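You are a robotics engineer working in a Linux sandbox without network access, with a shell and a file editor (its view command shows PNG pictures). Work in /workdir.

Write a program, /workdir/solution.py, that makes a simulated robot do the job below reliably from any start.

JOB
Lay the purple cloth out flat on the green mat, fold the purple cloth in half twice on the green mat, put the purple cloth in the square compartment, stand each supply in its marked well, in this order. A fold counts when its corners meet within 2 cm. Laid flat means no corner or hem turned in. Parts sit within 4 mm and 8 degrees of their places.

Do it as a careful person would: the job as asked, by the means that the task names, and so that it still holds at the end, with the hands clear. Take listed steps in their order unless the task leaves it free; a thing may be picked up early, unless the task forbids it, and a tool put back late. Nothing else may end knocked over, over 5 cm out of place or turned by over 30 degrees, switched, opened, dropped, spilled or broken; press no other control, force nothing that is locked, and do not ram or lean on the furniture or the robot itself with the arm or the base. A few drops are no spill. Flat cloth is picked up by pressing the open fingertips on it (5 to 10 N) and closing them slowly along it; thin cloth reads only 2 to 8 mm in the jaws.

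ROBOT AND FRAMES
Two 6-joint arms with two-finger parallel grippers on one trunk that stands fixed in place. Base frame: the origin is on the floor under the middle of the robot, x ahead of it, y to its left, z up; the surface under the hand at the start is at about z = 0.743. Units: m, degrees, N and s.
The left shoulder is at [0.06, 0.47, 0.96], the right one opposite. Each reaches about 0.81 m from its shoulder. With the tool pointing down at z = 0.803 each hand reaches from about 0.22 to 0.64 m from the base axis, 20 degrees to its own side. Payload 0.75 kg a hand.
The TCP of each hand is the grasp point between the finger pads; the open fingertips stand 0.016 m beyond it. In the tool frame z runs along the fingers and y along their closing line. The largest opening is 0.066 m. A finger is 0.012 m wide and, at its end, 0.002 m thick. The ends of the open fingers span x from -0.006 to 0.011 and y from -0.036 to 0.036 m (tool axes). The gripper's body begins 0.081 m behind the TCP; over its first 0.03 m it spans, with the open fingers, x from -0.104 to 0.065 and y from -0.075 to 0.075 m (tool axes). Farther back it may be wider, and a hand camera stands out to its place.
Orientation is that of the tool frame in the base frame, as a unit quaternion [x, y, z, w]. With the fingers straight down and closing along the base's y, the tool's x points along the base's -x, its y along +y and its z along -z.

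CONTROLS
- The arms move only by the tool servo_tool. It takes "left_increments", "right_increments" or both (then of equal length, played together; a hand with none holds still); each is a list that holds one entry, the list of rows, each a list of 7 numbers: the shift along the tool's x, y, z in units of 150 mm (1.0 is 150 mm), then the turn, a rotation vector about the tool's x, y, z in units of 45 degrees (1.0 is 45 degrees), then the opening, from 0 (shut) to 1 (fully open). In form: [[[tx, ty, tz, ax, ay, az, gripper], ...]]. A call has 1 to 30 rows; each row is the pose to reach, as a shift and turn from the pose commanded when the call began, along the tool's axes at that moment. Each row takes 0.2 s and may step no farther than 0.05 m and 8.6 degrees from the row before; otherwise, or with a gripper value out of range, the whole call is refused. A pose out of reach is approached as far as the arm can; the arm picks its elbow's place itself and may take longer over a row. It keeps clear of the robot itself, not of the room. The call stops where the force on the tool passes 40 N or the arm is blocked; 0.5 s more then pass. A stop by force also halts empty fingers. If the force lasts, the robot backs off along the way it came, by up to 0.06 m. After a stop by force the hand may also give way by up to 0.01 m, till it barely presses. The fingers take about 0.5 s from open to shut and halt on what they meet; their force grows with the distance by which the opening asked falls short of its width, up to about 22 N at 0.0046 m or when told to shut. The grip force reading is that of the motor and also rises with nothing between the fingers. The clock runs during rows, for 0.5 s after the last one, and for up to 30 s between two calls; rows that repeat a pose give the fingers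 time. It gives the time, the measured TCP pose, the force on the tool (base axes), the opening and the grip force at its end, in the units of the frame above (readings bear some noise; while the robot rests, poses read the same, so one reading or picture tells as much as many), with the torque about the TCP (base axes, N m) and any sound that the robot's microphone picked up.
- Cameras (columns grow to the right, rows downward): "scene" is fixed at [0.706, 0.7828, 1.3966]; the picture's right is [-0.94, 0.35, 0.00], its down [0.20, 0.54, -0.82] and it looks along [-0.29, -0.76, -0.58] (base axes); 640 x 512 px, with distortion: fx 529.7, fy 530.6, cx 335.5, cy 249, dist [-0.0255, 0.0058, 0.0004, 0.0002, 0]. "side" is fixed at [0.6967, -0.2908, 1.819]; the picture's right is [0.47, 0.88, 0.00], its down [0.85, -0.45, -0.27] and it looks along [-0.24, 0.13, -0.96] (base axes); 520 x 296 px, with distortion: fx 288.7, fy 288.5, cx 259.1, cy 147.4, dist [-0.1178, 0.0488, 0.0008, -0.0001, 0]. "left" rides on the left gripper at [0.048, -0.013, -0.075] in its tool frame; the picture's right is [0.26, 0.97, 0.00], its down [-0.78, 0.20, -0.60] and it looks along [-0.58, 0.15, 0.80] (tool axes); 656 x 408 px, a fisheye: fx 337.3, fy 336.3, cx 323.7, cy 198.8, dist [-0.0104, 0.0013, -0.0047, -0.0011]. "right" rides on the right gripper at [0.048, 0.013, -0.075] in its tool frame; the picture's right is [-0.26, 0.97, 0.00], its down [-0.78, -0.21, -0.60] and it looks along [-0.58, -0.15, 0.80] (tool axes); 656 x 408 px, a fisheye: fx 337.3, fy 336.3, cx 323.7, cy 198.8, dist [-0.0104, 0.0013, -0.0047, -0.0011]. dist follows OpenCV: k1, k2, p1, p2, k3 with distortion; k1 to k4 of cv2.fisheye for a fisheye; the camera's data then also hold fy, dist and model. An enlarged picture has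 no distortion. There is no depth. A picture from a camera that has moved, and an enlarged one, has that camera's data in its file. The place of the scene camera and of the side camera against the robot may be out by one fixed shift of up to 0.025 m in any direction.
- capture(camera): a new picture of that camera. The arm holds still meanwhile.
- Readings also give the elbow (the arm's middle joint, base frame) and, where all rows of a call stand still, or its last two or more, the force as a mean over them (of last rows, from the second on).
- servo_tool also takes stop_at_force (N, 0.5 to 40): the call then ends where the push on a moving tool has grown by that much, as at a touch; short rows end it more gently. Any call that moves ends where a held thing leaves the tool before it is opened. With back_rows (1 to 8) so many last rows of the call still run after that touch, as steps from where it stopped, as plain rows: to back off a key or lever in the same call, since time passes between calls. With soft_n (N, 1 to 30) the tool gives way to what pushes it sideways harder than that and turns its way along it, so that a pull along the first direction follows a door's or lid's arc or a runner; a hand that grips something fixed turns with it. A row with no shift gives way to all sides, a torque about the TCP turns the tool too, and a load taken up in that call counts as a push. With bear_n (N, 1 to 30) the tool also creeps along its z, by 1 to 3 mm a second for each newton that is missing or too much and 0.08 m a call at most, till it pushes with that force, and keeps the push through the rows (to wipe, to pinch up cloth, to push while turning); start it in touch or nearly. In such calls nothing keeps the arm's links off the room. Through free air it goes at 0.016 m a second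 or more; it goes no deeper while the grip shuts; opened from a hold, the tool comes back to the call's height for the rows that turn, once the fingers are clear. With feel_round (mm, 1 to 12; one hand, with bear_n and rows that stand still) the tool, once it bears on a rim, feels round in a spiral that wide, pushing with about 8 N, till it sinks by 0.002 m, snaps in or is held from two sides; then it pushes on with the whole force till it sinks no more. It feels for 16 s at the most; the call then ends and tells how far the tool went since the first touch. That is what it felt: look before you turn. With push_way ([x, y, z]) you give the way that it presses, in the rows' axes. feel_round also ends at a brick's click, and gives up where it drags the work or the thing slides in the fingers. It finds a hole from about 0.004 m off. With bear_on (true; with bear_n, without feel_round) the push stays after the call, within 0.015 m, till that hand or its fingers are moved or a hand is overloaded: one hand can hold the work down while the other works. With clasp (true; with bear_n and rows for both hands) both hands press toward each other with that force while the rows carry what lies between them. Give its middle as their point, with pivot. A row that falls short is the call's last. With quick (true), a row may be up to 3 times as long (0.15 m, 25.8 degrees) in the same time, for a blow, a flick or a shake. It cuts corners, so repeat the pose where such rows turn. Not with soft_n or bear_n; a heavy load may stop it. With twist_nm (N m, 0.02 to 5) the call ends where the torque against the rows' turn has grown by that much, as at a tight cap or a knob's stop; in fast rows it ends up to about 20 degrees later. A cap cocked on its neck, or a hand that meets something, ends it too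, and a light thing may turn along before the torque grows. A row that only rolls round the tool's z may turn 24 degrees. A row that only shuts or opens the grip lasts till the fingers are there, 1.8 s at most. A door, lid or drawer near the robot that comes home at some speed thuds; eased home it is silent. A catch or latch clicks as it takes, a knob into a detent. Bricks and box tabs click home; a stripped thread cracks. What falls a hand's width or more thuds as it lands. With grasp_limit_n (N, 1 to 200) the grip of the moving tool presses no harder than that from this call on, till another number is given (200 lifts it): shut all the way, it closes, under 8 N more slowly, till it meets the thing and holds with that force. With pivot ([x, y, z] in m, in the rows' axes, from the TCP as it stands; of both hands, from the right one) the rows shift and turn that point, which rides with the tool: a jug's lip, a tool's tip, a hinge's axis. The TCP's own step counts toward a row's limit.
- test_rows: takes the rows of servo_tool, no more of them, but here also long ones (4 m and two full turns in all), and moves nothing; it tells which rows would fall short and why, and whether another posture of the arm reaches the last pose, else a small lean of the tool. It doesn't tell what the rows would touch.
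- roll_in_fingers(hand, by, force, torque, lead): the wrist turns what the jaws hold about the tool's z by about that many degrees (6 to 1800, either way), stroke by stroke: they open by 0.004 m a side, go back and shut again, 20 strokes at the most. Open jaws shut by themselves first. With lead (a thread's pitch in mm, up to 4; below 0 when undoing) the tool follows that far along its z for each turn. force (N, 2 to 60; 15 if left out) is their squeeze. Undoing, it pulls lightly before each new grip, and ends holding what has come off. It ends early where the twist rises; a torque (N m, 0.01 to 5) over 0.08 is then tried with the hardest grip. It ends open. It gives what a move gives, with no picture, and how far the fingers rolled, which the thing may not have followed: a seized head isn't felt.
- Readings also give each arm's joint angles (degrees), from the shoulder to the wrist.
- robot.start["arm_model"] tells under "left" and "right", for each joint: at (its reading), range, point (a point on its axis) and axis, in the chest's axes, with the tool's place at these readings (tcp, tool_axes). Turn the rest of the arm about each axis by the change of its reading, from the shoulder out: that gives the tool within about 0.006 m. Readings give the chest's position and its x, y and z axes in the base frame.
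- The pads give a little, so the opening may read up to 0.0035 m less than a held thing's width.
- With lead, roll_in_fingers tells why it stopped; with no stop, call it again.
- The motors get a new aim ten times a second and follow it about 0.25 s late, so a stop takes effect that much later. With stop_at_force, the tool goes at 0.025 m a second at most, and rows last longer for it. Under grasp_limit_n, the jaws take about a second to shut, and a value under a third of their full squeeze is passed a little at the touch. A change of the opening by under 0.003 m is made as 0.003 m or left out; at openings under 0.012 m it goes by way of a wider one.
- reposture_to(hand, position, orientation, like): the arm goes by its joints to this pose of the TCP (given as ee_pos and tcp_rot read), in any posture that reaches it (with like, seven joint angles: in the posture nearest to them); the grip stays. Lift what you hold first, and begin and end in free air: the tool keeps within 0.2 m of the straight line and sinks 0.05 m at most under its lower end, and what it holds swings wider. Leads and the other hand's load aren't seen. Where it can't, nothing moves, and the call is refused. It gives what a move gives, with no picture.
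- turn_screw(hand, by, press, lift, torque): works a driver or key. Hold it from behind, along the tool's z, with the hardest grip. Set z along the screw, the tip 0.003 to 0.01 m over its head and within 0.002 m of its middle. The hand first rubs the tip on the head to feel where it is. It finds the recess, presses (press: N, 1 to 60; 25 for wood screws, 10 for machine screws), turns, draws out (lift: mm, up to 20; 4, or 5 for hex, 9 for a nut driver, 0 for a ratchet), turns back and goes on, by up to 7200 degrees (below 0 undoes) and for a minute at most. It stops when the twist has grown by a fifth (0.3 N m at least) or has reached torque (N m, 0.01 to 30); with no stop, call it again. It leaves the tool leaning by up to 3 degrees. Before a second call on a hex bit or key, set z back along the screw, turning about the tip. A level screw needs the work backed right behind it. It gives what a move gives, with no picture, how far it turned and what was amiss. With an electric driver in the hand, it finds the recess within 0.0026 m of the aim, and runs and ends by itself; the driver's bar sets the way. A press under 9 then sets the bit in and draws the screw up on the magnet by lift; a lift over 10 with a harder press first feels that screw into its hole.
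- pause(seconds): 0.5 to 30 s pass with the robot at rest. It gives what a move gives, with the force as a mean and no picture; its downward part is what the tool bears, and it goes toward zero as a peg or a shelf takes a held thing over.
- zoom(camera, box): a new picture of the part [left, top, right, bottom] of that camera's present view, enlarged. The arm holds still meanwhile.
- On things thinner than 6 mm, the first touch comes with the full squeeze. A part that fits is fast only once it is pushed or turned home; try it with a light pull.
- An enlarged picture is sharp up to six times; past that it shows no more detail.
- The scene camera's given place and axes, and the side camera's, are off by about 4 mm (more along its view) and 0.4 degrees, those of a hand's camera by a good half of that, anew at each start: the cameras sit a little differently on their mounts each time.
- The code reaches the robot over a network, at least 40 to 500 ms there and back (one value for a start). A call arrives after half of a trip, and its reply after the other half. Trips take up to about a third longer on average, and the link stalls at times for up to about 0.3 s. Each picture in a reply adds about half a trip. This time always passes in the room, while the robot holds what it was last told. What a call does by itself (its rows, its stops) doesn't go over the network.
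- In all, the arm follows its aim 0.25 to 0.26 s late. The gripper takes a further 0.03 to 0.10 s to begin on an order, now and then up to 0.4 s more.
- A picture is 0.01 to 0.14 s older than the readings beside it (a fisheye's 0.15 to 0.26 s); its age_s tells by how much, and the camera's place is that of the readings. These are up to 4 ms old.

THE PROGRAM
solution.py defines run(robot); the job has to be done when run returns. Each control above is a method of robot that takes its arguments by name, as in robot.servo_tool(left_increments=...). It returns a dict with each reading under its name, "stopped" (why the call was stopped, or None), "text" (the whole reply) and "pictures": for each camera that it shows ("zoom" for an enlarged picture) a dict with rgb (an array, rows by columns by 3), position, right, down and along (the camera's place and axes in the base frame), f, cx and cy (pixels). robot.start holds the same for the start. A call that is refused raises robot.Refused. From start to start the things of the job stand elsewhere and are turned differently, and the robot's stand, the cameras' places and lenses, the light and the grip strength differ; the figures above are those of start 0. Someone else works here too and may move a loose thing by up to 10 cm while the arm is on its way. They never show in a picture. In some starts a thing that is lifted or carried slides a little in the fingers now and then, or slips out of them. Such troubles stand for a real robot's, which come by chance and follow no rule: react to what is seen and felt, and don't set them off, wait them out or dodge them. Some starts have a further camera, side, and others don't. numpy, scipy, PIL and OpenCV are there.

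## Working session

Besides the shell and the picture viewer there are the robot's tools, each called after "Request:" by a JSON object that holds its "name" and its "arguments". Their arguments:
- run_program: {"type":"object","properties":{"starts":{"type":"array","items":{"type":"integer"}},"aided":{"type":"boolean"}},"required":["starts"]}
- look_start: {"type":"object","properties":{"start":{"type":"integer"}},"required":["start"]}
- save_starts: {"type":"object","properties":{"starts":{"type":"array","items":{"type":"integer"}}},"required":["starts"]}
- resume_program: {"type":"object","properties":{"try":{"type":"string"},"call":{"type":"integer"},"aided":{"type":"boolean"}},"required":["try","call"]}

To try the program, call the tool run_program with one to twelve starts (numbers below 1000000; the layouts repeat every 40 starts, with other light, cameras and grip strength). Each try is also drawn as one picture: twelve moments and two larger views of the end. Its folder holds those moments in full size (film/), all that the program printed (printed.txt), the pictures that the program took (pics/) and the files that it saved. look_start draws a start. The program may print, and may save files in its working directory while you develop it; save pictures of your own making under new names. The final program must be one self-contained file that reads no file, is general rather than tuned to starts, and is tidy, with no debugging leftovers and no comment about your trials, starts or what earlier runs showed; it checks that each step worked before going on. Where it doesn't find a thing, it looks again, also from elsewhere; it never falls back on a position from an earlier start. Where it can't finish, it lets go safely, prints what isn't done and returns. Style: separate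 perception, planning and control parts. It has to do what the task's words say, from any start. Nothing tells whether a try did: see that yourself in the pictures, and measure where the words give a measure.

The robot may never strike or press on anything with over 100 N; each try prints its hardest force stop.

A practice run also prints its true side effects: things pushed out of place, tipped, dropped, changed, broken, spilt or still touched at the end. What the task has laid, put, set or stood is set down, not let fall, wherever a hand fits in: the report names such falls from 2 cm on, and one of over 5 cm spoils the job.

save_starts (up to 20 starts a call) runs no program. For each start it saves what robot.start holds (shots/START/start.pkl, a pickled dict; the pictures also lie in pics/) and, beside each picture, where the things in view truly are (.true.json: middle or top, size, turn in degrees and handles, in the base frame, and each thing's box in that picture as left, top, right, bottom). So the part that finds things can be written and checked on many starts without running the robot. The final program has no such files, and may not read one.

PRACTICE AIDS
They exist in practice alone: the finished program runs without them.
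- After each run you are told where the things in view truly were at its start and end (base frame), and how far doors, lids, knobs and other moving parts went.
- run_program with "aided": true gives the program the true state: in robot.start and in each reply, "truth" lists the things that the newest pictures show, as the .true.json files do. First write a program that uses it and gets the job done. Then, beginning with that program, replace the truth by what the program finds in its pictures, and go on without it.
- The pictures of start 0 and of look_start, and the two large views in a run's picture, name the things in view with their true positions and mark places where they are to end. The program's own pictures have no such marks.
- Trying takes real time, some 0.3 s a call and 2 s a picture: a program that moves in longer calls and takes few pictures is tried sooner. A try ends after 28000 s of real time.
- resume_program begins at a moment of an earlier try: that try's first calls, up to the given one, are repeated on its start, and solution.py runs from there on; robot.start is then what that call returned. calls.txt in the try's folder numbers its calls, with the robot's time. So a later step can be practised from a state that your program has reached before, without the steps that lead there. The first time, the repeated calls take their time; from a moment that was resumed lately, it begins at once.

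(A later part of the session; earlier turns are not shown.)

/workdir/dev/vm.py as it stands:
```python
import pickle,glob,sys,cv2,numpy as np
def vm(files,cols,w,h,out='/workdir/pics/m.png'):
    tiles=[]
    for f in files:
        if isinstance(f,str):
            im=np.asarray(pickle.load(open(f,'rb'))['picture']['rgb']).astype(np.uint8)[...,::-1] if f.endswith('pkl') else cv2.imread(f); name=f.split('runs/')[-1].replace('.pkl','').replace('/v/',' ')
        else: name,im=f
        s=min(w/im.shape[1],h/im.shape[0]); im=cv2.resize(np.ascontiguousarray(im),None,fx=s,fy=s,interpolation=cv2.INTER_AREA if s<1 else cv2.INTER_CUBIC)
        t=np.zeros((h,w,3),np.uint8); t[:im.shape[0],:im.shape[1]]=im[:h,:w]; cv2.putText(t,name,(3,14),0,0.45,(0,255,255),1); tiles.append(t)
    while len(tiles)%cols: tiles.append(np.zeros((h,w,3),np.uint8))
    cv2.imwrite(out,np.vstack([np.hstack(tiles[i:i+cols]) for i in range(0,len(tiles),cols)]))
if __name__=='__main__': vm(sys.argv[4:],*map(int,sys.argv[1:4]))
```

Request:
{"name": "run_program", "arguments": {"starts": [20,21,22,23,24,25,26,27,28,29,30,31], "aided": false}}

```text
start 20: the program ran to its end; ended at 1733 s after 945 calls; force stops 0; side effects: kit ball is still touched; picture: runs/058_start20/film.png
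truly, at the start (base frame, m): purple cloth middle [0.501, 0.295, 0.761], its own corners [[0.434, 0.381, 0.741], [0.46, 0.27, 0.741], [0.455, 0.205, 0.741], [0.588, 0.356, 0.741]], 22% lying open; green mat top [0.425, -0.04, 0.743], turned -90.0 degrees; square compartment top [0.452, -0.395, 0.745], turned -90.0 degrees; small foam ball middle [0.347, 0.364, 0.762], turned -16.0 degrees; small glue pot middle [0.403, 0.448, 0.761], turned 114.0 degrees; blue pin tube middle [0.391, 0.216, 0.764], turned 144.0 degrees; red ribbon roll middle [0.275, 0.314, 0.755], turned 99.0 degrees; gold thread bobbin middle [0.374, 0.263, 0.76], turned 36.0 degrees
truly, at the end (base frame, m): purple cloth middle [0.367, -0.265, 0.771], its own corners [[0.417, -0.162, 0.777], [0.397, -0.176, 0.795], [0.388, -0.15, 0.776], [0.411, -0.168, 0.786]], 27% lying open; green mat top [0.425, -0.04, 0.743], turned -90.0 degrees; square compartment top [0.366, -0.273, 0.766], turned -65.0 degrees; small foam ball middle [0.194, -0.269, 0.775], turned -25.0 degrees; small glue pot middle [0.403, 0.448, 0.761], turned 114.0 degrees; blue pin tube middle [0.243, -0.379, 0.776], turned 167.0 degrees; red ribbon roll middle [0.226, -0.344, 0.767], turned 126.0 degrees; gold thread bobbin middle [0.392, -0.181, 0.755], turned 25.0 degrees; wooden kit case middle [0.328, -0.292, 0.768], turned -65.0 degrees
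The cloth lies flat on the mat.
The corners lie about 42 mm apart.
The cloth is folded twice.
The corners lie about 32 mm apart.
The cloth lies in its compartment.
Setback: the thread bobbin would not go into its well.
Setback: the ribbon roll would not go into its well.
Setback: the thread bobbin is not where it seemed to be.
Setback: the thread bobbin is not in the fingers.
Setback: the thread bobbin is not in the fingers.
Setback: the thread bobbin could not be made out.
Setback: the thread bobbin could not be made out.
Setback: the thread bobbin is not in the fingers.
Setback: the thread bobbin is out of reach.
Setback: the thread bobbin could not be made out.
Setback: the thread bobbin could not be made out.
Setback: the thread bobbin is not in the fingers.
Setback: the thread bobbin is out of reach.
Not done: making the folded cloth's corners meet within 2 cm; standing the glue pot in its well; standing the thread bobbin in its well.

start 21: the program ran to its end; ended at 969 s after 571 calls; force stops 1, the hardest at 40 N; side effects: none; picture: runs/058_start21/film.png
truly, at the start (base frame, m): purple cloth middle [0.537, 0.302, 0.761], its own corners [[0.448, 0.363, 0.741], [0.451, 0.251, 0.741], [0.485, 0.201, 0.741], [0.62, 0.359, 0.741]], 24% lying open; green mat top [0.425, -0.04, 0.743], turned -90.0 degrees; square compartment top [0.452, -0.395, 0.745], turned -90.0 degrees; small foam ball middle [0.28, 0.307, 0.762], turned -116.0 degrees; small glue pot middle [0.399, 0.435, 0.761], turned -21.0 degrees; blue pin tube middle [0.304, 0.231, 0.764], turned -122.0 degrees; red ribbon roll middle [0.331, 0.409, 0.755], turned 66.0 degrees; gold thread bobbin middle [0.378, 0.287, 0.76], turned -42.0 degrees
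truly, at the end (base frame, m): purple cloth middle [0.453, -0.387, 0.749], its own corners [[0.545, -0.316, 0.746], [0.531, -0.324, 0.757], [0.535, -0.307, 0.746], [0.523, -0.297, 0.746]], 27% lying open; green mat top [0.425, -0.04, 0.743], turned -90.0 degrees; square compartment top [0.452, -0.395, 0.745], turned -90.0 degrees; small foam ball middle [0.301, -0.313, 0.77], turned -122.0 degrees; small glue pot middle [0.299, -0.477, 0.769], turned -23.0 degrees; blue pin tube middle [0.298, -0.438, 0.772], turned -116.0 degrees; red ribbon roll middle [0.299, -0.399, 0.763], turned 68.0 degrees; gold thread bobbin middle [0.299, -0.358, 0.768], turned -34.0 degrees; wooden kit case middle [0.41, -0.395, 0.752], turned -90.0 degrees
The cloth lies flat on the mat.
The corners lie about 23 mm apart.
Setback: the corners of the second fold do not meet.
Setback: an arm met an obstacle.
The cloth lies flat on the mat.
The corners lie about 25 mm apart.
The cloth is folded twice.
The corners lie about 30 mm apart.
The cloth lies in its compartment.
Not done: making the folded cloth's corners meet within 2 cm.

start 22: the program ran to its end; ended at 806 s after 416 calls; force stops 1, the hardest at 40 N; side effects: none; picture: runs/058_start22/film.png
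truly, at the start (base frame, m): purple cloth middle [0.526, 0.299, 0.761], its own corners [[0.459, 0.384, 0.741], [0.482, 0.266, 0.741], [0.486, 0.185, 0.741], [0.638, 0.379, 0.743]], 25% lying open; green mat top [0.425, -0.04, 0.743], turned -90.0 degrees; square compartment top [0.452, -0.395, 0.745], turned -90.0 degrees; small foam ball middle [0.325, 0.315, 0.762], turned -8.0 degrees; small glue pot middle [0.308, 0.231, 0.761], turned -48.0 degrees; blue pin tube middle [0.271, 0.364, 0.764], turned 173.0 degrees; red ribbon roll middle [0.319, 0.41, 0.755], turned -84.0 degrees; gold thread bobbin middle [0.384, 0.251, 0.76], turned 170.0 degrees; wooden kit case middle [0.41, -0.395, 0.752], turned -90.0 degrees
truly, at the end (base frame, m): purple cloth middle [0.361, -0.039, 0.756], its own corners [[0.329, -0.03, 0.746], [0.299, -0.243, 0.744], [0.345, -0.048, 0.748], [0.31, 0.163, 0.744]], 31% lying open; green mat top [0.425, -0.04, 0.743], turned -90.0 degrees; square compartment top [0.452, -0.395, 0.745], turned -90.0 degrees; small foam ball middle [0.325, 0.315, 0.762], turned -8.0 degrees; small glue pot middle [0.308, 0.231, 0.761], turned -48.0 degrees; blue pin tube middle [0.271, 0.364, 0.764], turned 173.0 degrees; red ribbon roll middle [0.319, 0.41, 0.755], turned -84.0 degrees; gold thread bobbin middle [0.384, 0.251, 0.76], turned 170.0 degrees; wooden kit case middle [0.41, -0.395, 0.752], turned -90.0 degrees
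The cloth lies flat on the mat.
The corners lie about 9 mm apart.
The cloth is folded twice.
The corners lie about 29 mm apart.
Setback: the corners of the second fold do not meet.
Setback: an arm met an obstacle.
Setback: the cloth could not be laid flat.
Setback: the cloth could not be folded and put in its compartment.
Not done: folding the cloth and putting it in its compartment; standing the glue pot in its well; standing the pin tube in its well; standing the ribbon roll in its well; standing the thread bobbin in its well; standing the foam ball in its well.

start 23: the program ran to its end; ended at 1277 s after 697 calls; force stops 0; side effects: none; picture: runs/058_start23/film.png
truly, at the start (base frame, m): purple cloth middle [0.542, 0.315, 0.761], its own corners [[0.479, 0.387, 0.741], [0.444, 0.289, 0.741], [0.471, 0.232, 0.741], [0.638, 0.367, 0.756]], 22% lying open; green mat top [0.425, -0.04, 0.743], turned -90.0 degrees; square compartment top [0.452, -0.395, 0.745], turned -90.0 degrees; small foam ball middle [0.275, 0.358, 0.762], turned -12.0 degrees; small glue pot middle [0.374, 0.308, 0.761], turned 11.0 degrees; blue pin tube middle [0.374, 0.379, 0.764], turned 61.0 degrees; red ribbon roll middle [0.277, 0.252, 0.755], turned 103.0 degrees; gold thread bobbin middle [0.346, 0.428, 0.76], turned 34.0 degrees; wooden kit case middle [0.41, -0.395, 0.752], turned -90.0 degrees
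truly, at the end (base frame, m): purple cloth middle [0.452, -0.384, 0.749], its own corners [[0.527, -0.297, 0.746], [0.526, -0.314, 0.751], [0.537, -0.309, 0.746], [0.514, -0.296, 0.759]], 26% lying open; green mat top [0.425, -0.04, 0.743], turned -90.0 degrees; square compartment top [0.451, -0.396, 0.745], turned -90.0 degrees; small foam ball middle [0.296, -0.317, 0.77], turned -5.0 degrees; small glue pot middle [0.298, -0.478, 0.769], turned 9.0 degrees; blue pin tube middle [0.298, -0.439, 0.772], turned 62.0 degrees; red ribbon roll middle [0.298, -0.401, 0.763], turned 104.0 degrees; gold thread bobbin middle [0.298, -0.36, 0.768], turned 34.0 degrees; wooden kit case middle [0.409, -0.396, 0.752], turned -90.0 degrees
The cloth lies flat on the mat.
The layers lie askew.
Setback: the corners of the second fold do not meet.
The cloth lies flat on the mat.
The corners lie about 22 mm apart.
The cloth is folded twice.
The corners lie about 21 mm apart.
The cloth lies in its compartment.
Setback: the ribbon roll could not be made out.
Not done: making the folded cloth's corners meet within 2 cm.

start 24: the program ran to its end; ended at 1103 s after 665 calls; force stops 0; side effects: none; picture: runs/058_start24/film.png
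truly, at the start (base frame, m): purple cloth middle [0.512, 0.326, 0.763], its own corners [[0.479, 0.446, 0.741], [0.476, 0.282, 0.742], [0.452, 0.224, 0.741], [0.649, 0.379, 0.741]], 26% lying open; green mat top [0.425, -0.04, 0.743], turned -90.0 degrees; square compartment top [0.452, -0.395, 0.745], turned -90.0 degrees; small foam ball middle [0.444, 0.407, 0.762], turned 113.0 degrees; small glue pot middle [0.365, 0.239, 0.761], turned -42.0 degrees; blue pin tube middle [0.281, 0.5, 0.764], turned 45.0 degrees; red ribbon roll middle [0.253, 0.227, 0.755], turned -8.0 degrees; gold thread bobbin middle [0.295, 0.357, 0.76], turned 157.0 degrees
truly, at the end (base frame, m): purple cloth middle [0.456, -0.391, 0.75], its own corners [[0.549, -0.32, 0.751], [0.551, -0.326, 0.757], [0.532, -0.314, 0.746], [0.519, -0.309, 0.747]], 26% lying open; green mat top [0.425, -0.04, 0.743], turned -90.0 degrees; square compartment top [0.452, -0.396, 0.745], turned -90.0 degrees; small foam ball middle [0.297, -0.314, 0.77], turned 114.0 degrees; small glue pot middle [0.299, -0.478, 0.769], turned -44.0 degrees; blue pin tube middle [0.299, -0.439, 0.772], turned 46.0 degrees; red ribbon roll middle [0.298, -0.401, 0.763], turned -10.0 degrees; gold thread bobbin middle [0.299, -0.359, 0.768], turned 157.0 degrees; wooden kit case middle [0.41, -0.396, 0.752], turned -90.0 degrees
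The cloth lies flat on the mat.
The corners lie about 30 mm apart.
Setback: the corners of the second fold do not meet.
The cloth lies flat on the mat.
Setback: the corners of the first fold do not meet.
The cloth lies flat on the mat.
The corners lie about 8 mm apart.
The cloth is folded twice.
The layers lie askew.
The cloth lies in its compartment.
Not done: making the folded cloth's corners meet within 2 cm.

start 25: the program ran to its end; ended at 900 s after 490 calls; force stops 0; side effects: none; picture: runs/058_start25/film.png
truly, at the start (base frame, m): purple cloth middle [0.464, 0.318, 0.764], its own corners [[0.378, 0.393, 0.741], [0.43, 0.286, 0.741], [0.434, 0.221, 0.741], [0.502, 0.391, 0.762]], 18% lying open; green mat top [0.375, -0.04, 0.743], turned -90.0 degrees; square compartment top [0.402, -0.395, 0.745], turned -90.0 degrees; small foam ball middle [0.262, 0.368, 0.762], turned -147.0 degrees; small glue pot middle [0.299, 0.218, 0.761], turned -166.0 degrees; blue pin tube middle [0.355, 0.429, 0.764], turned 101.0 degrees; red ribbon roll middle [0.353, 0.49, 0.755], turned -42.0 degrees; gold thread bobbin middle [0.377, 0.38, 0.76], turned -9.0 degrees; wooden kit case middle [0.36, -0.395, 0.752], turned -90.0 degrees
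truly, at the end (base frame, m): purple cloth middle [0.405, -0.394, 0.751], its own corners [[0.483, -0.32, 0.76], [0.485, -0.32, 0.765], [0.483, -0.317, 0.757], [0.461, -0.32, 0.753]], 24% lying open; green mat top [0.375, -0.04, 0.743], turned -90.0 degrees; square compartment top [0.402, -0.395, 0.745], turned -90.0 degrees; small foam ball middle [0.249, -0.314, 0.77], turned -148.0 degrees; small glue pot middle [0.249, -0.477, 0.769], turned -169.0 degrees; blue pin tube middle [0.248, -0.438, 0.772], turned 102.0 degrees; red ribbon roll middle [0.249, -0.399, 0.763], turned -41.0 degrees; gold thread bobbin middle [0.249, -0.358, 0.768], turned -10.0 degrees; wooden kit case middle [0.36, -0.395, 0.752], turned -90.0 degrees
Setback: an arm cannot go on.
The cloth lies flat on the mat.
The corners lie about 7 mm apart.
The cloth is folded twice.
The corners lie about 9 mm apart.
The cloth lies in its compartment.
The folded cloth and all supplies are in their places.

start 26: the program ran to its end; ended at 786 s after 490 calls; force stops 0; side effects: none; picture: runs/058_start26/film.png
truly, at the start (base frame, m): purple cloth middle [0.508, 0.299, 0.763], its own corners [[0.426, 0.366, 0.741], [0.479, 0.262, 0.741], [0.482, 0.19, 0.741], [0.538, 0.37, 0.758]], 19% lying open; green mat top [0.425, -0.04, 0.743], turned -90.0 degrees; square compartment top [0.452, -0.395, 0.745], turned -90.0 degrees; small foam ball middle [0.273, 0.347, 0.762], turned -175.0 degrees; small glue pot middle [0.281, 0.242, 0.761], turned 13.0 degrees; blue pin tube middle [0.354, 0.358, 0.764], turned 152.0 degrees; red ribbon roll middle [0.372, 0.303, 0.755], turned -45.0 degrees; gold thread bobbin middle [0.396, 0.222, 0.76], turned 20.0 degrees
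truly, at the end (base frame, m): purple cloth middle [0.451, -0.38, 0.749], its own corners [[0.524, -0.291, 0.755], [0.522, -0.292, 0.748], [0.524, -0.292, 0.746], [0.524, -0.308, 0.76]], 26% lying open; green mat top [0.425, -0.04, 0.743], turned -90.0 degrees; square compartment top [0.452, -0.395, 0.745], turned -90.0 degrees; small foam ball middle [0.297, -0.316, 0.77], turned -175.0 degrees; small glue pot middle [0.298, -0.478, 0.769], turned 13.0 degrees; blue pin tube middle [0.298, -0.438, 0.772], turned 153.0 degrees; red ribbon roll middle [0.299, -0.399, 0.763], turned -49.0 degrees; gold thread bobbin middle [0.299, -0.358, 0.768], turned 20.0 degrees; wooden kit case middle [0.41, -0.395, 0.752], turned -90.0 degrees
The cloth lies flat on the mat.
The corners lie about 25 mm apart.
Setback: the corners of the second fold do not meet.
The cloth lies flat on the mat.
The corners lie about 6 mm apart.
The cloth is folded twice.
The corners lie about 17 mm apart.
The cloth lies in its compartment.
The folded cloth and all supplies are in their places.

start 27: the program ran to its end; ended at 1171 s after 634 calls; force stops 0; side effects: none; picture: runs/058_start27/film.png
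truly, at the start (base frame, m): purple cloth middle [0.518, 0.279, 0.761], its own corners [[0.432, 0.349, 0.741], [0.484, 0.249, 0.741], [0.465, 0.181, 0.741], [0.605, 0.324, 0.741]], 26% lying open; green mat top [0.425, -0.04, 0.743], turned -90.0 degrees; square compartment top [0.452, -0.395, 0.745], turned -90.0 degrees; small foam ball middle [0.374, 0.315, 0.762], turned -84.0 degrees; small glue pot middle [0.302, 0.265, 0.761], turned -132.0 degrees; blue pin tube middle [0.354, 0.224, 0.764], turned 1.0 degrees; red ribbon roll middle [0.365, 0.474, 0.755], turned 155.0 degrees; gold thread bobbin middle [0.274, 0.334, 0.76], turned 158.0 degrees
truly, at the end (base frame, m): purple cloth middle [0.461, -0.39, 0.749], its own corners [[0.551, -0.319, 0.746], [0.541, -0.32, 0.763], [0.529, -0.295, 0.754], [0.548, -0.322, 0.747]], 27% lying open; green mat top [0.425, -0.04, 0.743], turned -90.0 degrees; square compartment top [0.452, -0.395, 0.745], turned -90.0 degrees; small foam ball middle [0.298, -0.313, 0.77], turned -84.0 degrees; small glue pot middle [0.299, -0.478, 0.769], turned -148.0 degrees; blue pin tube middle [0.299, -0.438, 0.772], turned 1.0 degrees; red ribbon roll middle [0.299, -0.4, 0.763], turned 164.0 degrees; gold thread bobbin middle [0.298, -0.359, 0.768], turned 171.0 degrees; wooden kit case middle [0.41, -0.395, 0.752], turned -90.0 degrees
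Setback: an arm cannot go on.
The cloth lies flat on the mat.
The corners lie about 21 mm apart.
Setback: the corners of the second fold do not meet.
The cloth lies flat on the mat.
The corners lie about 26 mm apart.
The cloth is folded twice.
The corners lie about 34 mm apart.
The cloth lies in its compartment.
Not done: making the folded cloth's corners meet within 2 cm.

start 28: the program ran to its end; ended at 701 s after 366 calls; force stops 0; side effects: none; picture: runs/058_start28/film.png
truly, at the start (base frame, m): purple cloth middle [0.534, 0.357, 0.762], its own corners [[0.463, 0.431, 0.741], [0.51, 0.321, 0.741], [0.505, 0.245, 0.741], [0.65, 0.364, 0.744]], 21% lying open; green mat top [0.475, -0.04, 0.743], turned -90.0 degrees; square compartment top [0.502, -0.395, 0.745], turned -90.0 degrees; small foam ball middle [0.331, 0.426, 0.762], turned -85.0 degrees; small glue pot middle [0.435, 0.235, 0.761], turned -165.0 degrees; blue pin tube middle [0.439, 0.3, 0.764], turned 174.0 degrees; red ribbon roll middle [0.369, 0.35, 0.755], turned 114.0 degrees; gold thread bobbin middle [0.32, 0.232, 0.76], turned 23.0 degrees
truly, at the end (base frame, m): purple cloth middle [0.501, -0.386, 0.749], its own corners [[0.576, -0.304, 0.754], [0.575, -0.305, 0.749], [0.576, -0.304, 0.748], [0.576, -0.295, 0.746]], 26% lying open; green mat top [0.475, -0.04, 0.743], turned -90.0 degrees; square compartment top [0.502, -0.395, 0.745], turned -90.0 degrees; small foam ball middle [0.35, -0.314, 0.77], turned -79.0 degrees; small glue pot middle [0.349, -0.477, 0.769], turned -165.0 degrees; blue pin tube middle [0.348, -0.438, 0.772], turned 175.0 degrees; red ribbon roll middle [0.349, -0.399, 0.763], turned 115.0 degrees; gold thread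 bobbin middle [0.348, -0.359, 0.768], turned 35.0 degrees; wooden kit case middle [0.46, -0.395, 0.752], turned -90.0 degrees
The cloth lies flat on the mat.
The corners lie about 6 mm apart.
The cloth is folded twice.
The corners lie about 14 mm apart.
The cloth lies in its compartment.
The folded cloth and all supplies are in their places.

start 29: the program ran to its end; ended at 1245 s after 699 calls; force stops 0; side effects: none; picture: runs/058_start29/film.png
truly, at the start (base frame, m): purple cloth middle [0.539, 0.321, 0.762], its own corners [[0.462, 0.398, 0.741], [0.502, 0.287, 0.741], [0.502, 0.207, 0.741], [0.584, 0.372, 0.762]], 21% lying open; green mat top [0.475, -0.04, 0.743], turned -90.0 degrees; square compartment top [0.502, -0.395, 0.745], turned -90.0 degrees; small foam ball middle [0.371, 0.445, 0.762], turned -157.0 degrees; small glue pot middle [0.344, 0.23, 0.761], turned -98.0 degrees; blue pin tube middle [0.451, 0.398, 0.764], turned -19.0 degrees; red ribbon roll middle [0.359, 0.32, 0.755], turned -94.0 degrees; gold thread bobbin middle [0.422, 0.232, 0.76], turned -4.0 degrees
truly, at the end (base frame, m): purple cloth middle [0.504, -0.38, 0.75], its own corners [[0.578, -0.293, 0.752], [0.581, -0.313, 0.767], [0.575, -0.292, 0.749], [0.577, -0.292, 0.75]], 26% lying open; green mat top [0.475, -0.04, 0.743], turned -90.0 degrees; square compartment top [0.502, -0.395, 0.745], turned -90.0 degrees; small foam ball middle [0.348, -0.313, 0.77], turned -157.0 degrees; small glue pot middle [0.349, -0.477, 0.769], turned -97.0 degrees; blue pin tube middle [0.348, -0.437, 0.772], turned -19.0 degrees; red ribbon roll middle [0.349, -0.4, 0.763], turned -94.0 degrees; gold thread bobbin middle [0.348, -0.358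, 0.768], turned -4.0 degrees; wooden kit case middle [0.46, -0.395, 0.752], turned -90.0 degrees
The cloth lies flat on the mat.
The corners lie about 5 mm apart.
The cloth is folded twice.
The corners lie about 32 mm apart.
Setback: the corners of the second fold do not meet.
The cloth lies flat on the mat.
The corners lie about 6 mm apart.
The cloth is folded twice.
The corners lie about 20 mm apart.
The cloth lies in its compartment.
Not done: making the folded cloth's corners meet within 2 cm.

start 30: the program ran to its end; ended at 908 s after 523 calls; force stops 0; side effects: none; picture: runs/058_start30/film.png
truly, at the start (base frame, m): purple cloth middle [0.564, 0.316, 0.762], its own corners [[0.474, 0.373, 0.741], [0.537, 0.278, 0.741], [0.542, 0.196, 0.741], [0.603, 0.38, 0.774]], 19% lying open; green mat top [0.425, -0.04, 0.743], turned -90.0 degrees; square compartment top [0.452, -0.395, 0.745], turned -90.0 degrees; small foam ball middle [0.257, 0.287, 0.762], turned -161.0 degrees; small glue pot middle [0.293, 0.221, 0.761], turned -102.0 degrees; blue pin tube middle [0.318, 0.318, 0.764], turned 17.0 degrees; red ribbon roll middle [0.347, 0.488, 0.755], turned 152.0 degrees; gold thread bobbin middle [0.384, 0.244, 0.76], turned 4.0 degrees
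truly, at the end (base frame, m): purple cloth middle [0.457, -0.39, 0.75], its own corners [[0.53, -0.308, 0.748], [0.531, -0.308, 0.749], [0.532, -0.307, 0.754], [0.529, -0.3, 0.746]], 25% lying open; green mat top [0.425, -0.04, 0.743], turned -90.0 degrees; square compartment top [0.452, -0.398, 0.745], turned -89.0 degrees; small foam ball middle [0.295, -0.318, 0.77], turned -171.0 degrees; small glue pot middle [0.299, -0.481, 0.769], turned -101.0 degrees; blue pin tube middle [0.299, -0.442, 0.772], turned 18.0 degrees; red ribbon roll middle [0.298, -0.403, 0.763], turned 161.0 degrees; gold thread bobbin middle [0.298, -0.362, 0.768], turned 5.0 degrees; wooden kit case middle [0.41, -0.398, 0.752], turned -89.0 degrees
The cloth lies flat on the mat.
The layers lie askew.
Setback: the corners of the second fold do not meet.
The cloth lies flat on the mat.
The corners lie about 6 mm apart.
The cloth is folded twice.
The corners lie about 6 mm apart.
The cloth lies in its compartment.
Setback: the ribbon roll is not where it seemed to be.
The folded cloth and all supplies are in their places.

start 31: the program ran to its end; ended at 1207 s after 705 calls; force stops 0; side effects: none; picture: runs/058_start31/film.png
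truly, at the start (base frame, m): purple cloth middle [0.588, 0.324, 0.758], its own corners [[0.483, 0.374, 0.741], [0.559, 0.288, 0.741], [0.568, 0.21, 0.741], [0.732, 0.356, 0.744]], 26% lying open; green mat top [0.475, -0.04, 0.743], turned -90.0 degrees; square compartment top [0.502, -0.395, 0.745], turned -90.0 degrees; small foam ball middle [0.39, 0.366, 0.762], turned 59.0 degrees; small glue pot middle [0.303, 0.205, 0.761], turned 106.0 degrees; blue pin tube middle [0.376, 0.232, 0.764], turned -53.0 degrees; red ribbon roll middle [0.326, 0.464, 0.755], turned 172.0 degrees; gold thread bobbin middle [0.491, 0.425, 0.76], turned -149.0 degrees; wooden kit case middle [0.46, -0.395, 0.752], turned -90.0 degrees
truly, at the end (base frame, m): purple cloth middle [0.507, -0.382, 0.75], its own corners [[0.576, -0.293, 0.763], [0.579, -0.297, 0.751], [0.583, -0.297, 0.751], [0.581, -0.324, 0.754]], 25% lying open; green mat top [0.475, -0.04, 0.743], turned -90.0 degrees; square compartment top [0.502, -0.396, 0.745], turned -90.0 degrees; small foam ball middle [0.349, -0.317, 0.77], turned 60.0 degrees; small glue pot middle [0.347, -0.479, 0.769], turned 99.0 degrees; blue pin tube middle [0.348, -0.44, 0.772], turned -53.0 degrees; red ribbon roll middle [0.348, -0.402, 0.763], turned 170.0 degrees; gold thread bobbin middle [0.349, -0.36, 0.768], turned -147.0 degrees; wooden kit case middle [0.46, -0.396, 0.752], turned -90.0 degrees
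The cloth lies flat on the mat.
The corners lie about 12 mm apart.
The cloth is folded twice.
The corners lie about 39 mm apart.
Setback: the corners of the second fold do not meet.
The cloth lies flat on the mat.
The corners lie about 18 mm apart.
The cloth is folded twice.
The corners lie about 28 mm apart.
The cloth lies in its compartment.
Setback: the foam ball is not where it seemed to be.
Setback: the foam ball is not where it seemed to be.
Setback: the foam ball is not where it seemed to be.
Setback: the foam ball is not where it seemed to be.
Not done: making the folded cloth's corners meet within 2 cm.
```

```bash
cd /workdir; cp solution.py dev/old/final058.py; python3 - <<'E'
import numpy as np
C={20:[[0.417,-0.162,0.777],[0.397,-0.176,0.795],[0.388,-0.15,0.776],[0.411,-0.168,0.786]],
21:[[0.545,-0.316,0.746],[0.531,-0.324,0.757],[0.535,-0.307,0.746],[0.523,-0.297,0.746]],
23:[[0.527,-0.297,0.746],[0.526,-0.314,0.751],[0.537,-0.309,0.746],[0.514,-0.296,0.759]],
24:[[0.549,-0.32,0.751],[0.551,-0.326,0.757],[0.532,-0.314,0.746],[0.519,-0.309,0.747]],
25:[[0.483,-0.32,0.76],[0.485,-0.32,0.765],[0.483,-0.317,0.757],[0.461,-0.32,0.753]],
26:[[0.524,-0.291,0.755],[0.522,-0.292,0.748],[0.524,-0.292,0.746],[0.524,-0.308,0.76]],
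27:[[0.551,-0.319,0.746],[0.541,-0.32,0.763],[0.529,-0.295,0.754],[0.548,-0.322,0.747]],
28:[[0.576,-0.304,0.754],[0.575,-0.305,0.749],[0.576,-0.304,0.748],[0.576,-0.295,0.746]],
29:[[0.578,-0.293,0.752],[0.581,-0.313,0.767],[0.575,-0.292,0.749],[0.577,-0.292,0.75]],
30:[[0.53,-0.308,0.748],[0.531,-0.308,0.749],[0.532,-0.307,0.754],[0.529,-0.3,0.746]],
31:[[0.576,-0.293,0.763],[0.579,-0.297,0.751],[0.583,-0.297,0.751],[0.581,-0.324,0.754]]}
for k,c in C.items():
    c=np.array(c)*1000; d=c[:,None]-c; print(k,round(np.linalg.norm(d,axis=-1).max(),1),round(np.linalg.norm(d[...,:2],axis=-1).max(),1))
E
ls runs/058_start20 runs/058_start20/film; ls runs/058_start20/pics | wc -l; grep -n "" runs/058_start20/calls.txt | sed -n '1,3p' | cut -c1-200; sed -n 120,280p dev/src/80_supply_moves.py | grep -v '#D$'
```

```text
20 33.4 31.4
21 30.2 29.1
23 29.4 26.4
24 37.6 36.2
25 26.8 24.0
26 21.3 17.0
27 33.7 33.0
28 12.0 10.0
29 28.3 21.8
30 11.0 8.2
31 32.7 31.4
runs/058_start20:
calls.txt
film
film.png
pics
printed.txt
solution.py

runs/058_start20/film:
00_0s.png
01_46s.png
02_105s.png
03_152s.png
04_258s.png
05_399s.png
06_611s.png
07_800s.png
08_987s.png
09_1159s.png
10_1431s.png
11_1733s.png
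646
1:1 3.0 s servo_tool
2:2 3.2 s capture
3:3 3.4 s zoom
    raise Setback(f"the {supply.name} could not be made out")


def open_and_rise(rig, hand, supply):
    width = 2 * supply.radius
    rig.grip([hand], [width + 0.004, width + 0.004, min(width + 0.02, FULL_OPENING)], grasp_limit_n=200)
    tips = rig.tips(hand)
    rig.go({hand: [shifted(tips, -0.04 * tips[:3, 2])]}, pace=0.02, rest=True)


def move_onto_mat(rig, hand, supply, grip, bench):
    """Stand the held supply at the hand-over place, or else lay it where it can be stood up; gives its stance."""
    arm, start, place = rig.arms[hand], rig.tips(hand), handover_place(bench.mat)
    upright = abs(grip.axis[2]) > 0.5
    if abs(grip.axis[2]) < 0.8:
        place = place + [0.0, 0.12 * SIDE[hand], 0.0]
    yaw = LIKED_YAW[hand] if abs(grip.axis[2]) >= 0.8 else arm.azimuth(place) + 90 * np.sign(
        wrap(yaw_and_lean(start[:3, :3])[0] - arm.azimuth(start[:3, 3])))
    centre = place + UP * (supply.height / 2 if upright else supply.radius)
    end = pose_to_place(arm, grip, centre, yaw, upright)
    if end is None:
        raise Setback(f"the {supply.name} cannot be set down")
    lift = carrying_height(supply, start[:3, 3], place, bench.stances)
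    rig.go({hand: [shifted(start, UP * lift), shifted(end, UP * (lift + max(start[2, 3] - end[2, 3], 0.0))),
                   shifted(end, UP * 0.012)]}, pace=0.03, rest=True)
    grip = sight_grip(rig, hand, supply, grip, rig.look(hand))
    better = pose_to_place(arm, grip, centre, yaw, upright)
    rig.go({hand: [shifted(end if better is None else better, -UP * 0.0005)]}, pace=0.005, rest=True)
    stance = carried(rig.tips(hand), grip)
    open_and_rise(rig, hand, supply)
    park(rig, [hand])
    return stance


def hold_over(rig, supply, grip, case, offset):
    """The right hand's pose that has the supply upright with its foot at an offset from the middle of the wells."""
    tips = pose_to_place(rig.arms["right"], grip, carry(case, offset) + UP * supply.height / 2, bearing(case[:3, 1]))
    if tips is None:
        raise Setback(f"the well of the {supply.name} is out of reach")
    return tips


def sight_well(rig, supply, grip, case, empty):
    """Carry the supply low along the compartment to beside its well, and refine the case's pose from there."""
    for _ in range(3):
        rig.go({"right": [hold_over(rig, supply, grip, case, [0.062, supply.well + 0.005, 0.015])]}, pace=0.03, rest=True)
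        check_grip(rig, "right", supply)
        view = rig.look("right")
        fitted, rims = fit_wells(view, case, [supply], (supply, carried(rig.tips("right"), grip)), (0.006, 0.003, 0.0015))
        if rims > 0.6:
            return fitted
        around = at_height(box_corners(case[:3, 3], 0.22), MAT_Z)
        case = find_case([view] + [rig.look_at(c, around) for c in rig.fixed], case[:3, 3], 0.22, empty, bearing(case[:3, 0]))
        if case is None:
            break
    raise Setback(f"the well of the {supply.name} was not found")


def enter_well(rig, supply, grip, case):
    """Lower the supply in the right hand into its well and let go, or draw it back if it jams; gives whether it is in."""
    hand, level = "right", hold_over(rig, supply, grip, case, [0.0, supply.well, 0.0])
    way = way_into_well(supply, level, case)
    rig.settle({hand: way[0]}, 0.0006)
    rig.follow(rig.route({hand: way[1:]}, 0.003), rest=True)
    view, tips = rig.look(hand), rig.tips(hand)
    expected, axes = carried(tips, grip), np.kron(np.eye(2), tips[:3, :3])
    stance, share = fit_supply(view, supply, expected, axes @ GRIP_PRIOR @ axes.T, (0.006, 0.003, 0.001), RIM_Z + 0.004)
    stance = stance if share > 0.75 and supply is not BALL else expected
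    depth = RIM_Z + supply.height / 2 - stance.centre[2]
    if depth < 0.0058 or tilt_of(stance.axis) > 9.5:
        rig.go({hand: [shifted(tips, UP * 0.022)]}, pace=0.02)
        return False
    lag = way[-1][:3, 3] - tips[:3, 3]
    rig.follow(rig.route({hand: [shifted(level, 0.7 * lag - UP * (WELL_DEPTH - 0.001))]}, 0.004), rest=True)
    open_and_rise(rig, hand, supply)
    return True


def stand_in_well(rig, supply, grip, bench):
    """Put the supply in the right hand into its well. Its stance in the fingers shows best against the mat."""
    hand = "right"
    for _ in range(4):
        along = min(carry(np.linalg.inv(bench.case), rig.place(hand))[1], 0.175)
        to_mat = [hold_over(rig, supply, grip, bench.case, [0.062, y, 0.015]) for y in (along, 0.175)]
        rig.go({hand: [pose(at_height(rig.place(hand), to_mat[0][2, 3]), rig.tips(hand)[:3, :3])] + to_mat}, pace=0.03, rest=True)
        grip = sight_grip(rig, hand, supply, grip, rig.look(hand))
        bench.case = sight_well(rig, supply, grip, bench.case, bench.waiting)
        rig.go({hand: [hold_over(rig, supply, grip, bench.case, [0.0, supply.well + 0.004, 0.015])]}, pace=0.02, rest=True)
        check_grip(rig, hand, supply)
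        view, stance = rig.look(hand), carried(rig.tips(hand), grip)
        if has_slipped(view, supply, stance):
            continue
        fitted, rims = fit_wells(view, bench.case, [supply], (supply, stance), (0.003, 0.0015))
        if rims > 0.2:
            bench.case = fitted
        if enter_well(rig, supply, grip, bench.case):
            return
    raise Setback(f"the {supply.name} would not go into its well")


def looks_seated(rig, supply, case):
    """Whether the hand, just over the well, sees the supply seated there, if need be from a second place."""
    if is_seated(rig.look("right"), supply, case):
        return True
    rig.go({"right": [shifted(rig.tips("right"), UP * 0.015 + case[:3, 0] * 0.03)]}, pace=0.02, rest=True)
    return is_seated(rig.look("right"), supply, case)


def regrasp(rig, supply, case):
    """Grasp a supply that has jammed in the mouth of its well; gives its stance in the fingertips' frame."""
    stance = Stance(seat_of(case, supply).centre + UP * 0.003, UP)
    tips = pose(grip_point(supply, stance), tool_axes(bearing(case[:3, 1])))
    rig.go({"right": [shifted(tips, UP * 0.045)]}, opening=min(2 * supply.radius + 0.026, FULL_OPENING), rest=True)
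    return grasp(rig, "right", supply, stance, tips)


def stow_supply(rig, supply, bench):
    """Bring a supply to its well by way of the mat."""
    stance, arm = bench.stances.pop(supply), rig.arms["right"]
    for _ in range(5):
        hand = "right" if stance.centre[1] < 0.03 and arm.level_pose(stance.centre, arm.azimuth(stance.centre)) is not None else "left"
        grip = take_supply(rig, hand, supply, stance, bench)
        if hand == "right" and grip.axis[2] < -0.97:
            break
        stance = move_onto_mat(rig, hand, supply, grip, bench)
    else:
        raise Setback(f"the {supply.name} could not be stood up")
    for count in range(3):
        stand_in_well(rig, supply, regrasp(rig, supply, bench.case) if count else grip, bench)
        if looks_seated(rig, supply, bench.case):
            park(rig, ["right"])
            return
    raise Setback(f"the {supply.name} does not stand in its well")


def stow_supplies(rig, bench):
    """Stand the waiting supplies in their wells, the nearest first."""
    for _ in range(16):
        try:
            if not bench.stances:
                survey_supplies(rig, bench)
            supply = min(bench.stances, key=lambda s: length(bench.stances[s].centre - handover_place(bench.mat)))
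            stow_supply(rig, supply, bench)
            bench.waiting.remove(supply)
        except Setback as why:
            recover(rig, bench.mat, why)
            bench.stances.clear()
        if not bench.waiting or rig.time_left() < 0:
            return
```

View /workdir/runs/058_start20/film.png

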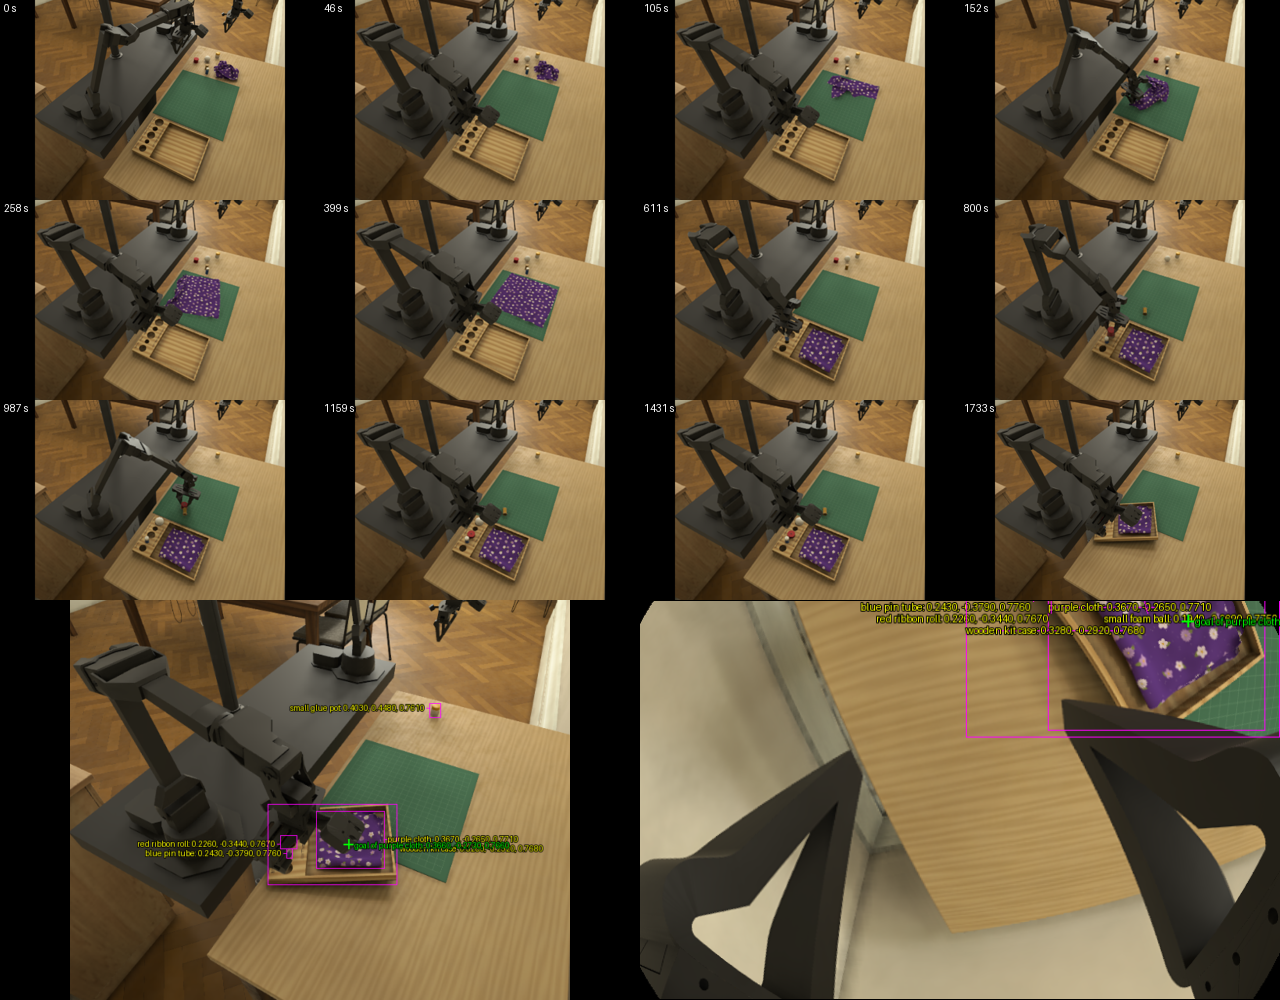

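```bash
cd /workdir/dev; ls ../runs/058_start20/pics/*right.png | tail -32 | xargs -n1 basename | tr '\n' ' '; python3 vm.py 6 260 162 $(ls ../runs/058_start20/pics/*right.png | tail -36); cp ../pics/m.png ../pics/m20.png; for s in 25 26 28 30; do echo; echo $s; ls ../runs/058_start$s/pics/*.png | xargs -n1 basename | sed 's/.png//' | tail -135 | head -60| tr '\n' ' '; done
```

```text
821_right.png 823_right.png 838_right.png 841_right.png 846_right.png 849_right.png 852_right.png 869_right.png 872_right.png 877_right.png 880_right.png 899_right.png 903_right.png 908_right.png 911_right.png 914_right.png 916_right.png 918_right.png 920_right.png 934_right.png 937_right.png 943_right.png 946_right.png 949_right.png 951_right.png 953_right.png 955_right.png 969_right.png 972_right.png 975_right.png 995_right.png 998_right.png 
25
000_left 000_right 000_scene 000_side 002_scene 003_zoom 004_zoom 006_left 007_right 010_left 011_right 013_left 014_right 017_left 018_right 020_left 021_right 024_zoom 025_zoom 026_zoom 027_zoom 028_zoom 029_zoom 032_left 047_zoom 048_zoom 049_zoom 050_zoom 053_left 068_zoom 069_zoom 072_right 086_zoom 087_zoom 089_left 090_right 108_zoom 109_zoom 112_left 113_right 134_zoom 135_zoom 152_zoom 153_zoom 155_right 168_zoom 169_zoom 171_left 183_zoom 184_zoom 186_left 187_right 206_zoom 207_zoom 210_left 211_right 229_zoom 230_zoom 243_zoom 244_zoom 
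26
000_left 000_right 000_scene 000_side 002_scene 003_zoom 004_zoom 006_left 007_right 010_left 011_right 013_left 014_right 017_left 018_right 020_left 021_right 024_zoom 025_zoom 026_zoom 027_zoom 028_zoom 029_zoom 031_left 049_zoom 050_zoom 051_zoom 052_zoom 055_right 068_zoom 069_zoom 071_left 072_right 097_zoom 098_zoom 100_left 101_right 123_zoom 124_zoom 137_zoom 138_zoom 147_zoom 148_zoom 161_zoom 162_zoom 165_left 166_right 178_zoom 179_zoom 182_left 183_right 204_zoom 205_zoom 221_zoom 222_zoom 223_zoom 224_zoom 226_left 227_right 244_zoom 
28
000_left 000_right 000_scene 000_side 002_scene 003_zoom 004_zoom 006_left 008_right 010_left 011_right 014_left 015_right 017_left 018_right 021_left 022_right 025_zoom 026_zoom 027_zoom 028_zoom 029_zoom 030_zoom 033_left 051_zoom 052_zoom 053_zoom 054_zoom 057_left 058_right 079_zoom 080_zoom 082_left 084_right 100_zoom 101_zoom 104_left 105_right 119_zoom 120_zoom 123_left 124_right 142_zoom 143_zoom 151_zoom 152_zoom 164_zoom 165_zoom 167_left 168_right 182_zoom 183_zoom 185_left 186_right 207_zoom 208_zoom 209_zoom 210_zoom 212_right 221_zoom 
30
010_left 011_right 013_left 014_right 017_left 018_right 020_left 021_right 024_zoom 025_zoom 026_zoom 027_zoom 028_zoom 029_zoom 032_left 048_zoom 049_zoom 050_zoom 051_zoom 054_left 055_right 070_zoom 071_zoom 074_left 075_right 091_zoom 092_zoom 103_zoom 104_zoom 114_zoom 115_zoom 117_left 118_right 134_zoom 135_zoom 137_left 138_right 164_zoom 165_zoom 185_zoom 186_zoom 187_zoom 188_zoom 190_left 191_right 213_zoom 214_zoom 217_left 218_right 236_zoom 237_zoom 254_zoom 255_zoom 263_zoom 264_zoom 272_zoom 273_zoom 285_zoom 286_zoom 288_left 
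```

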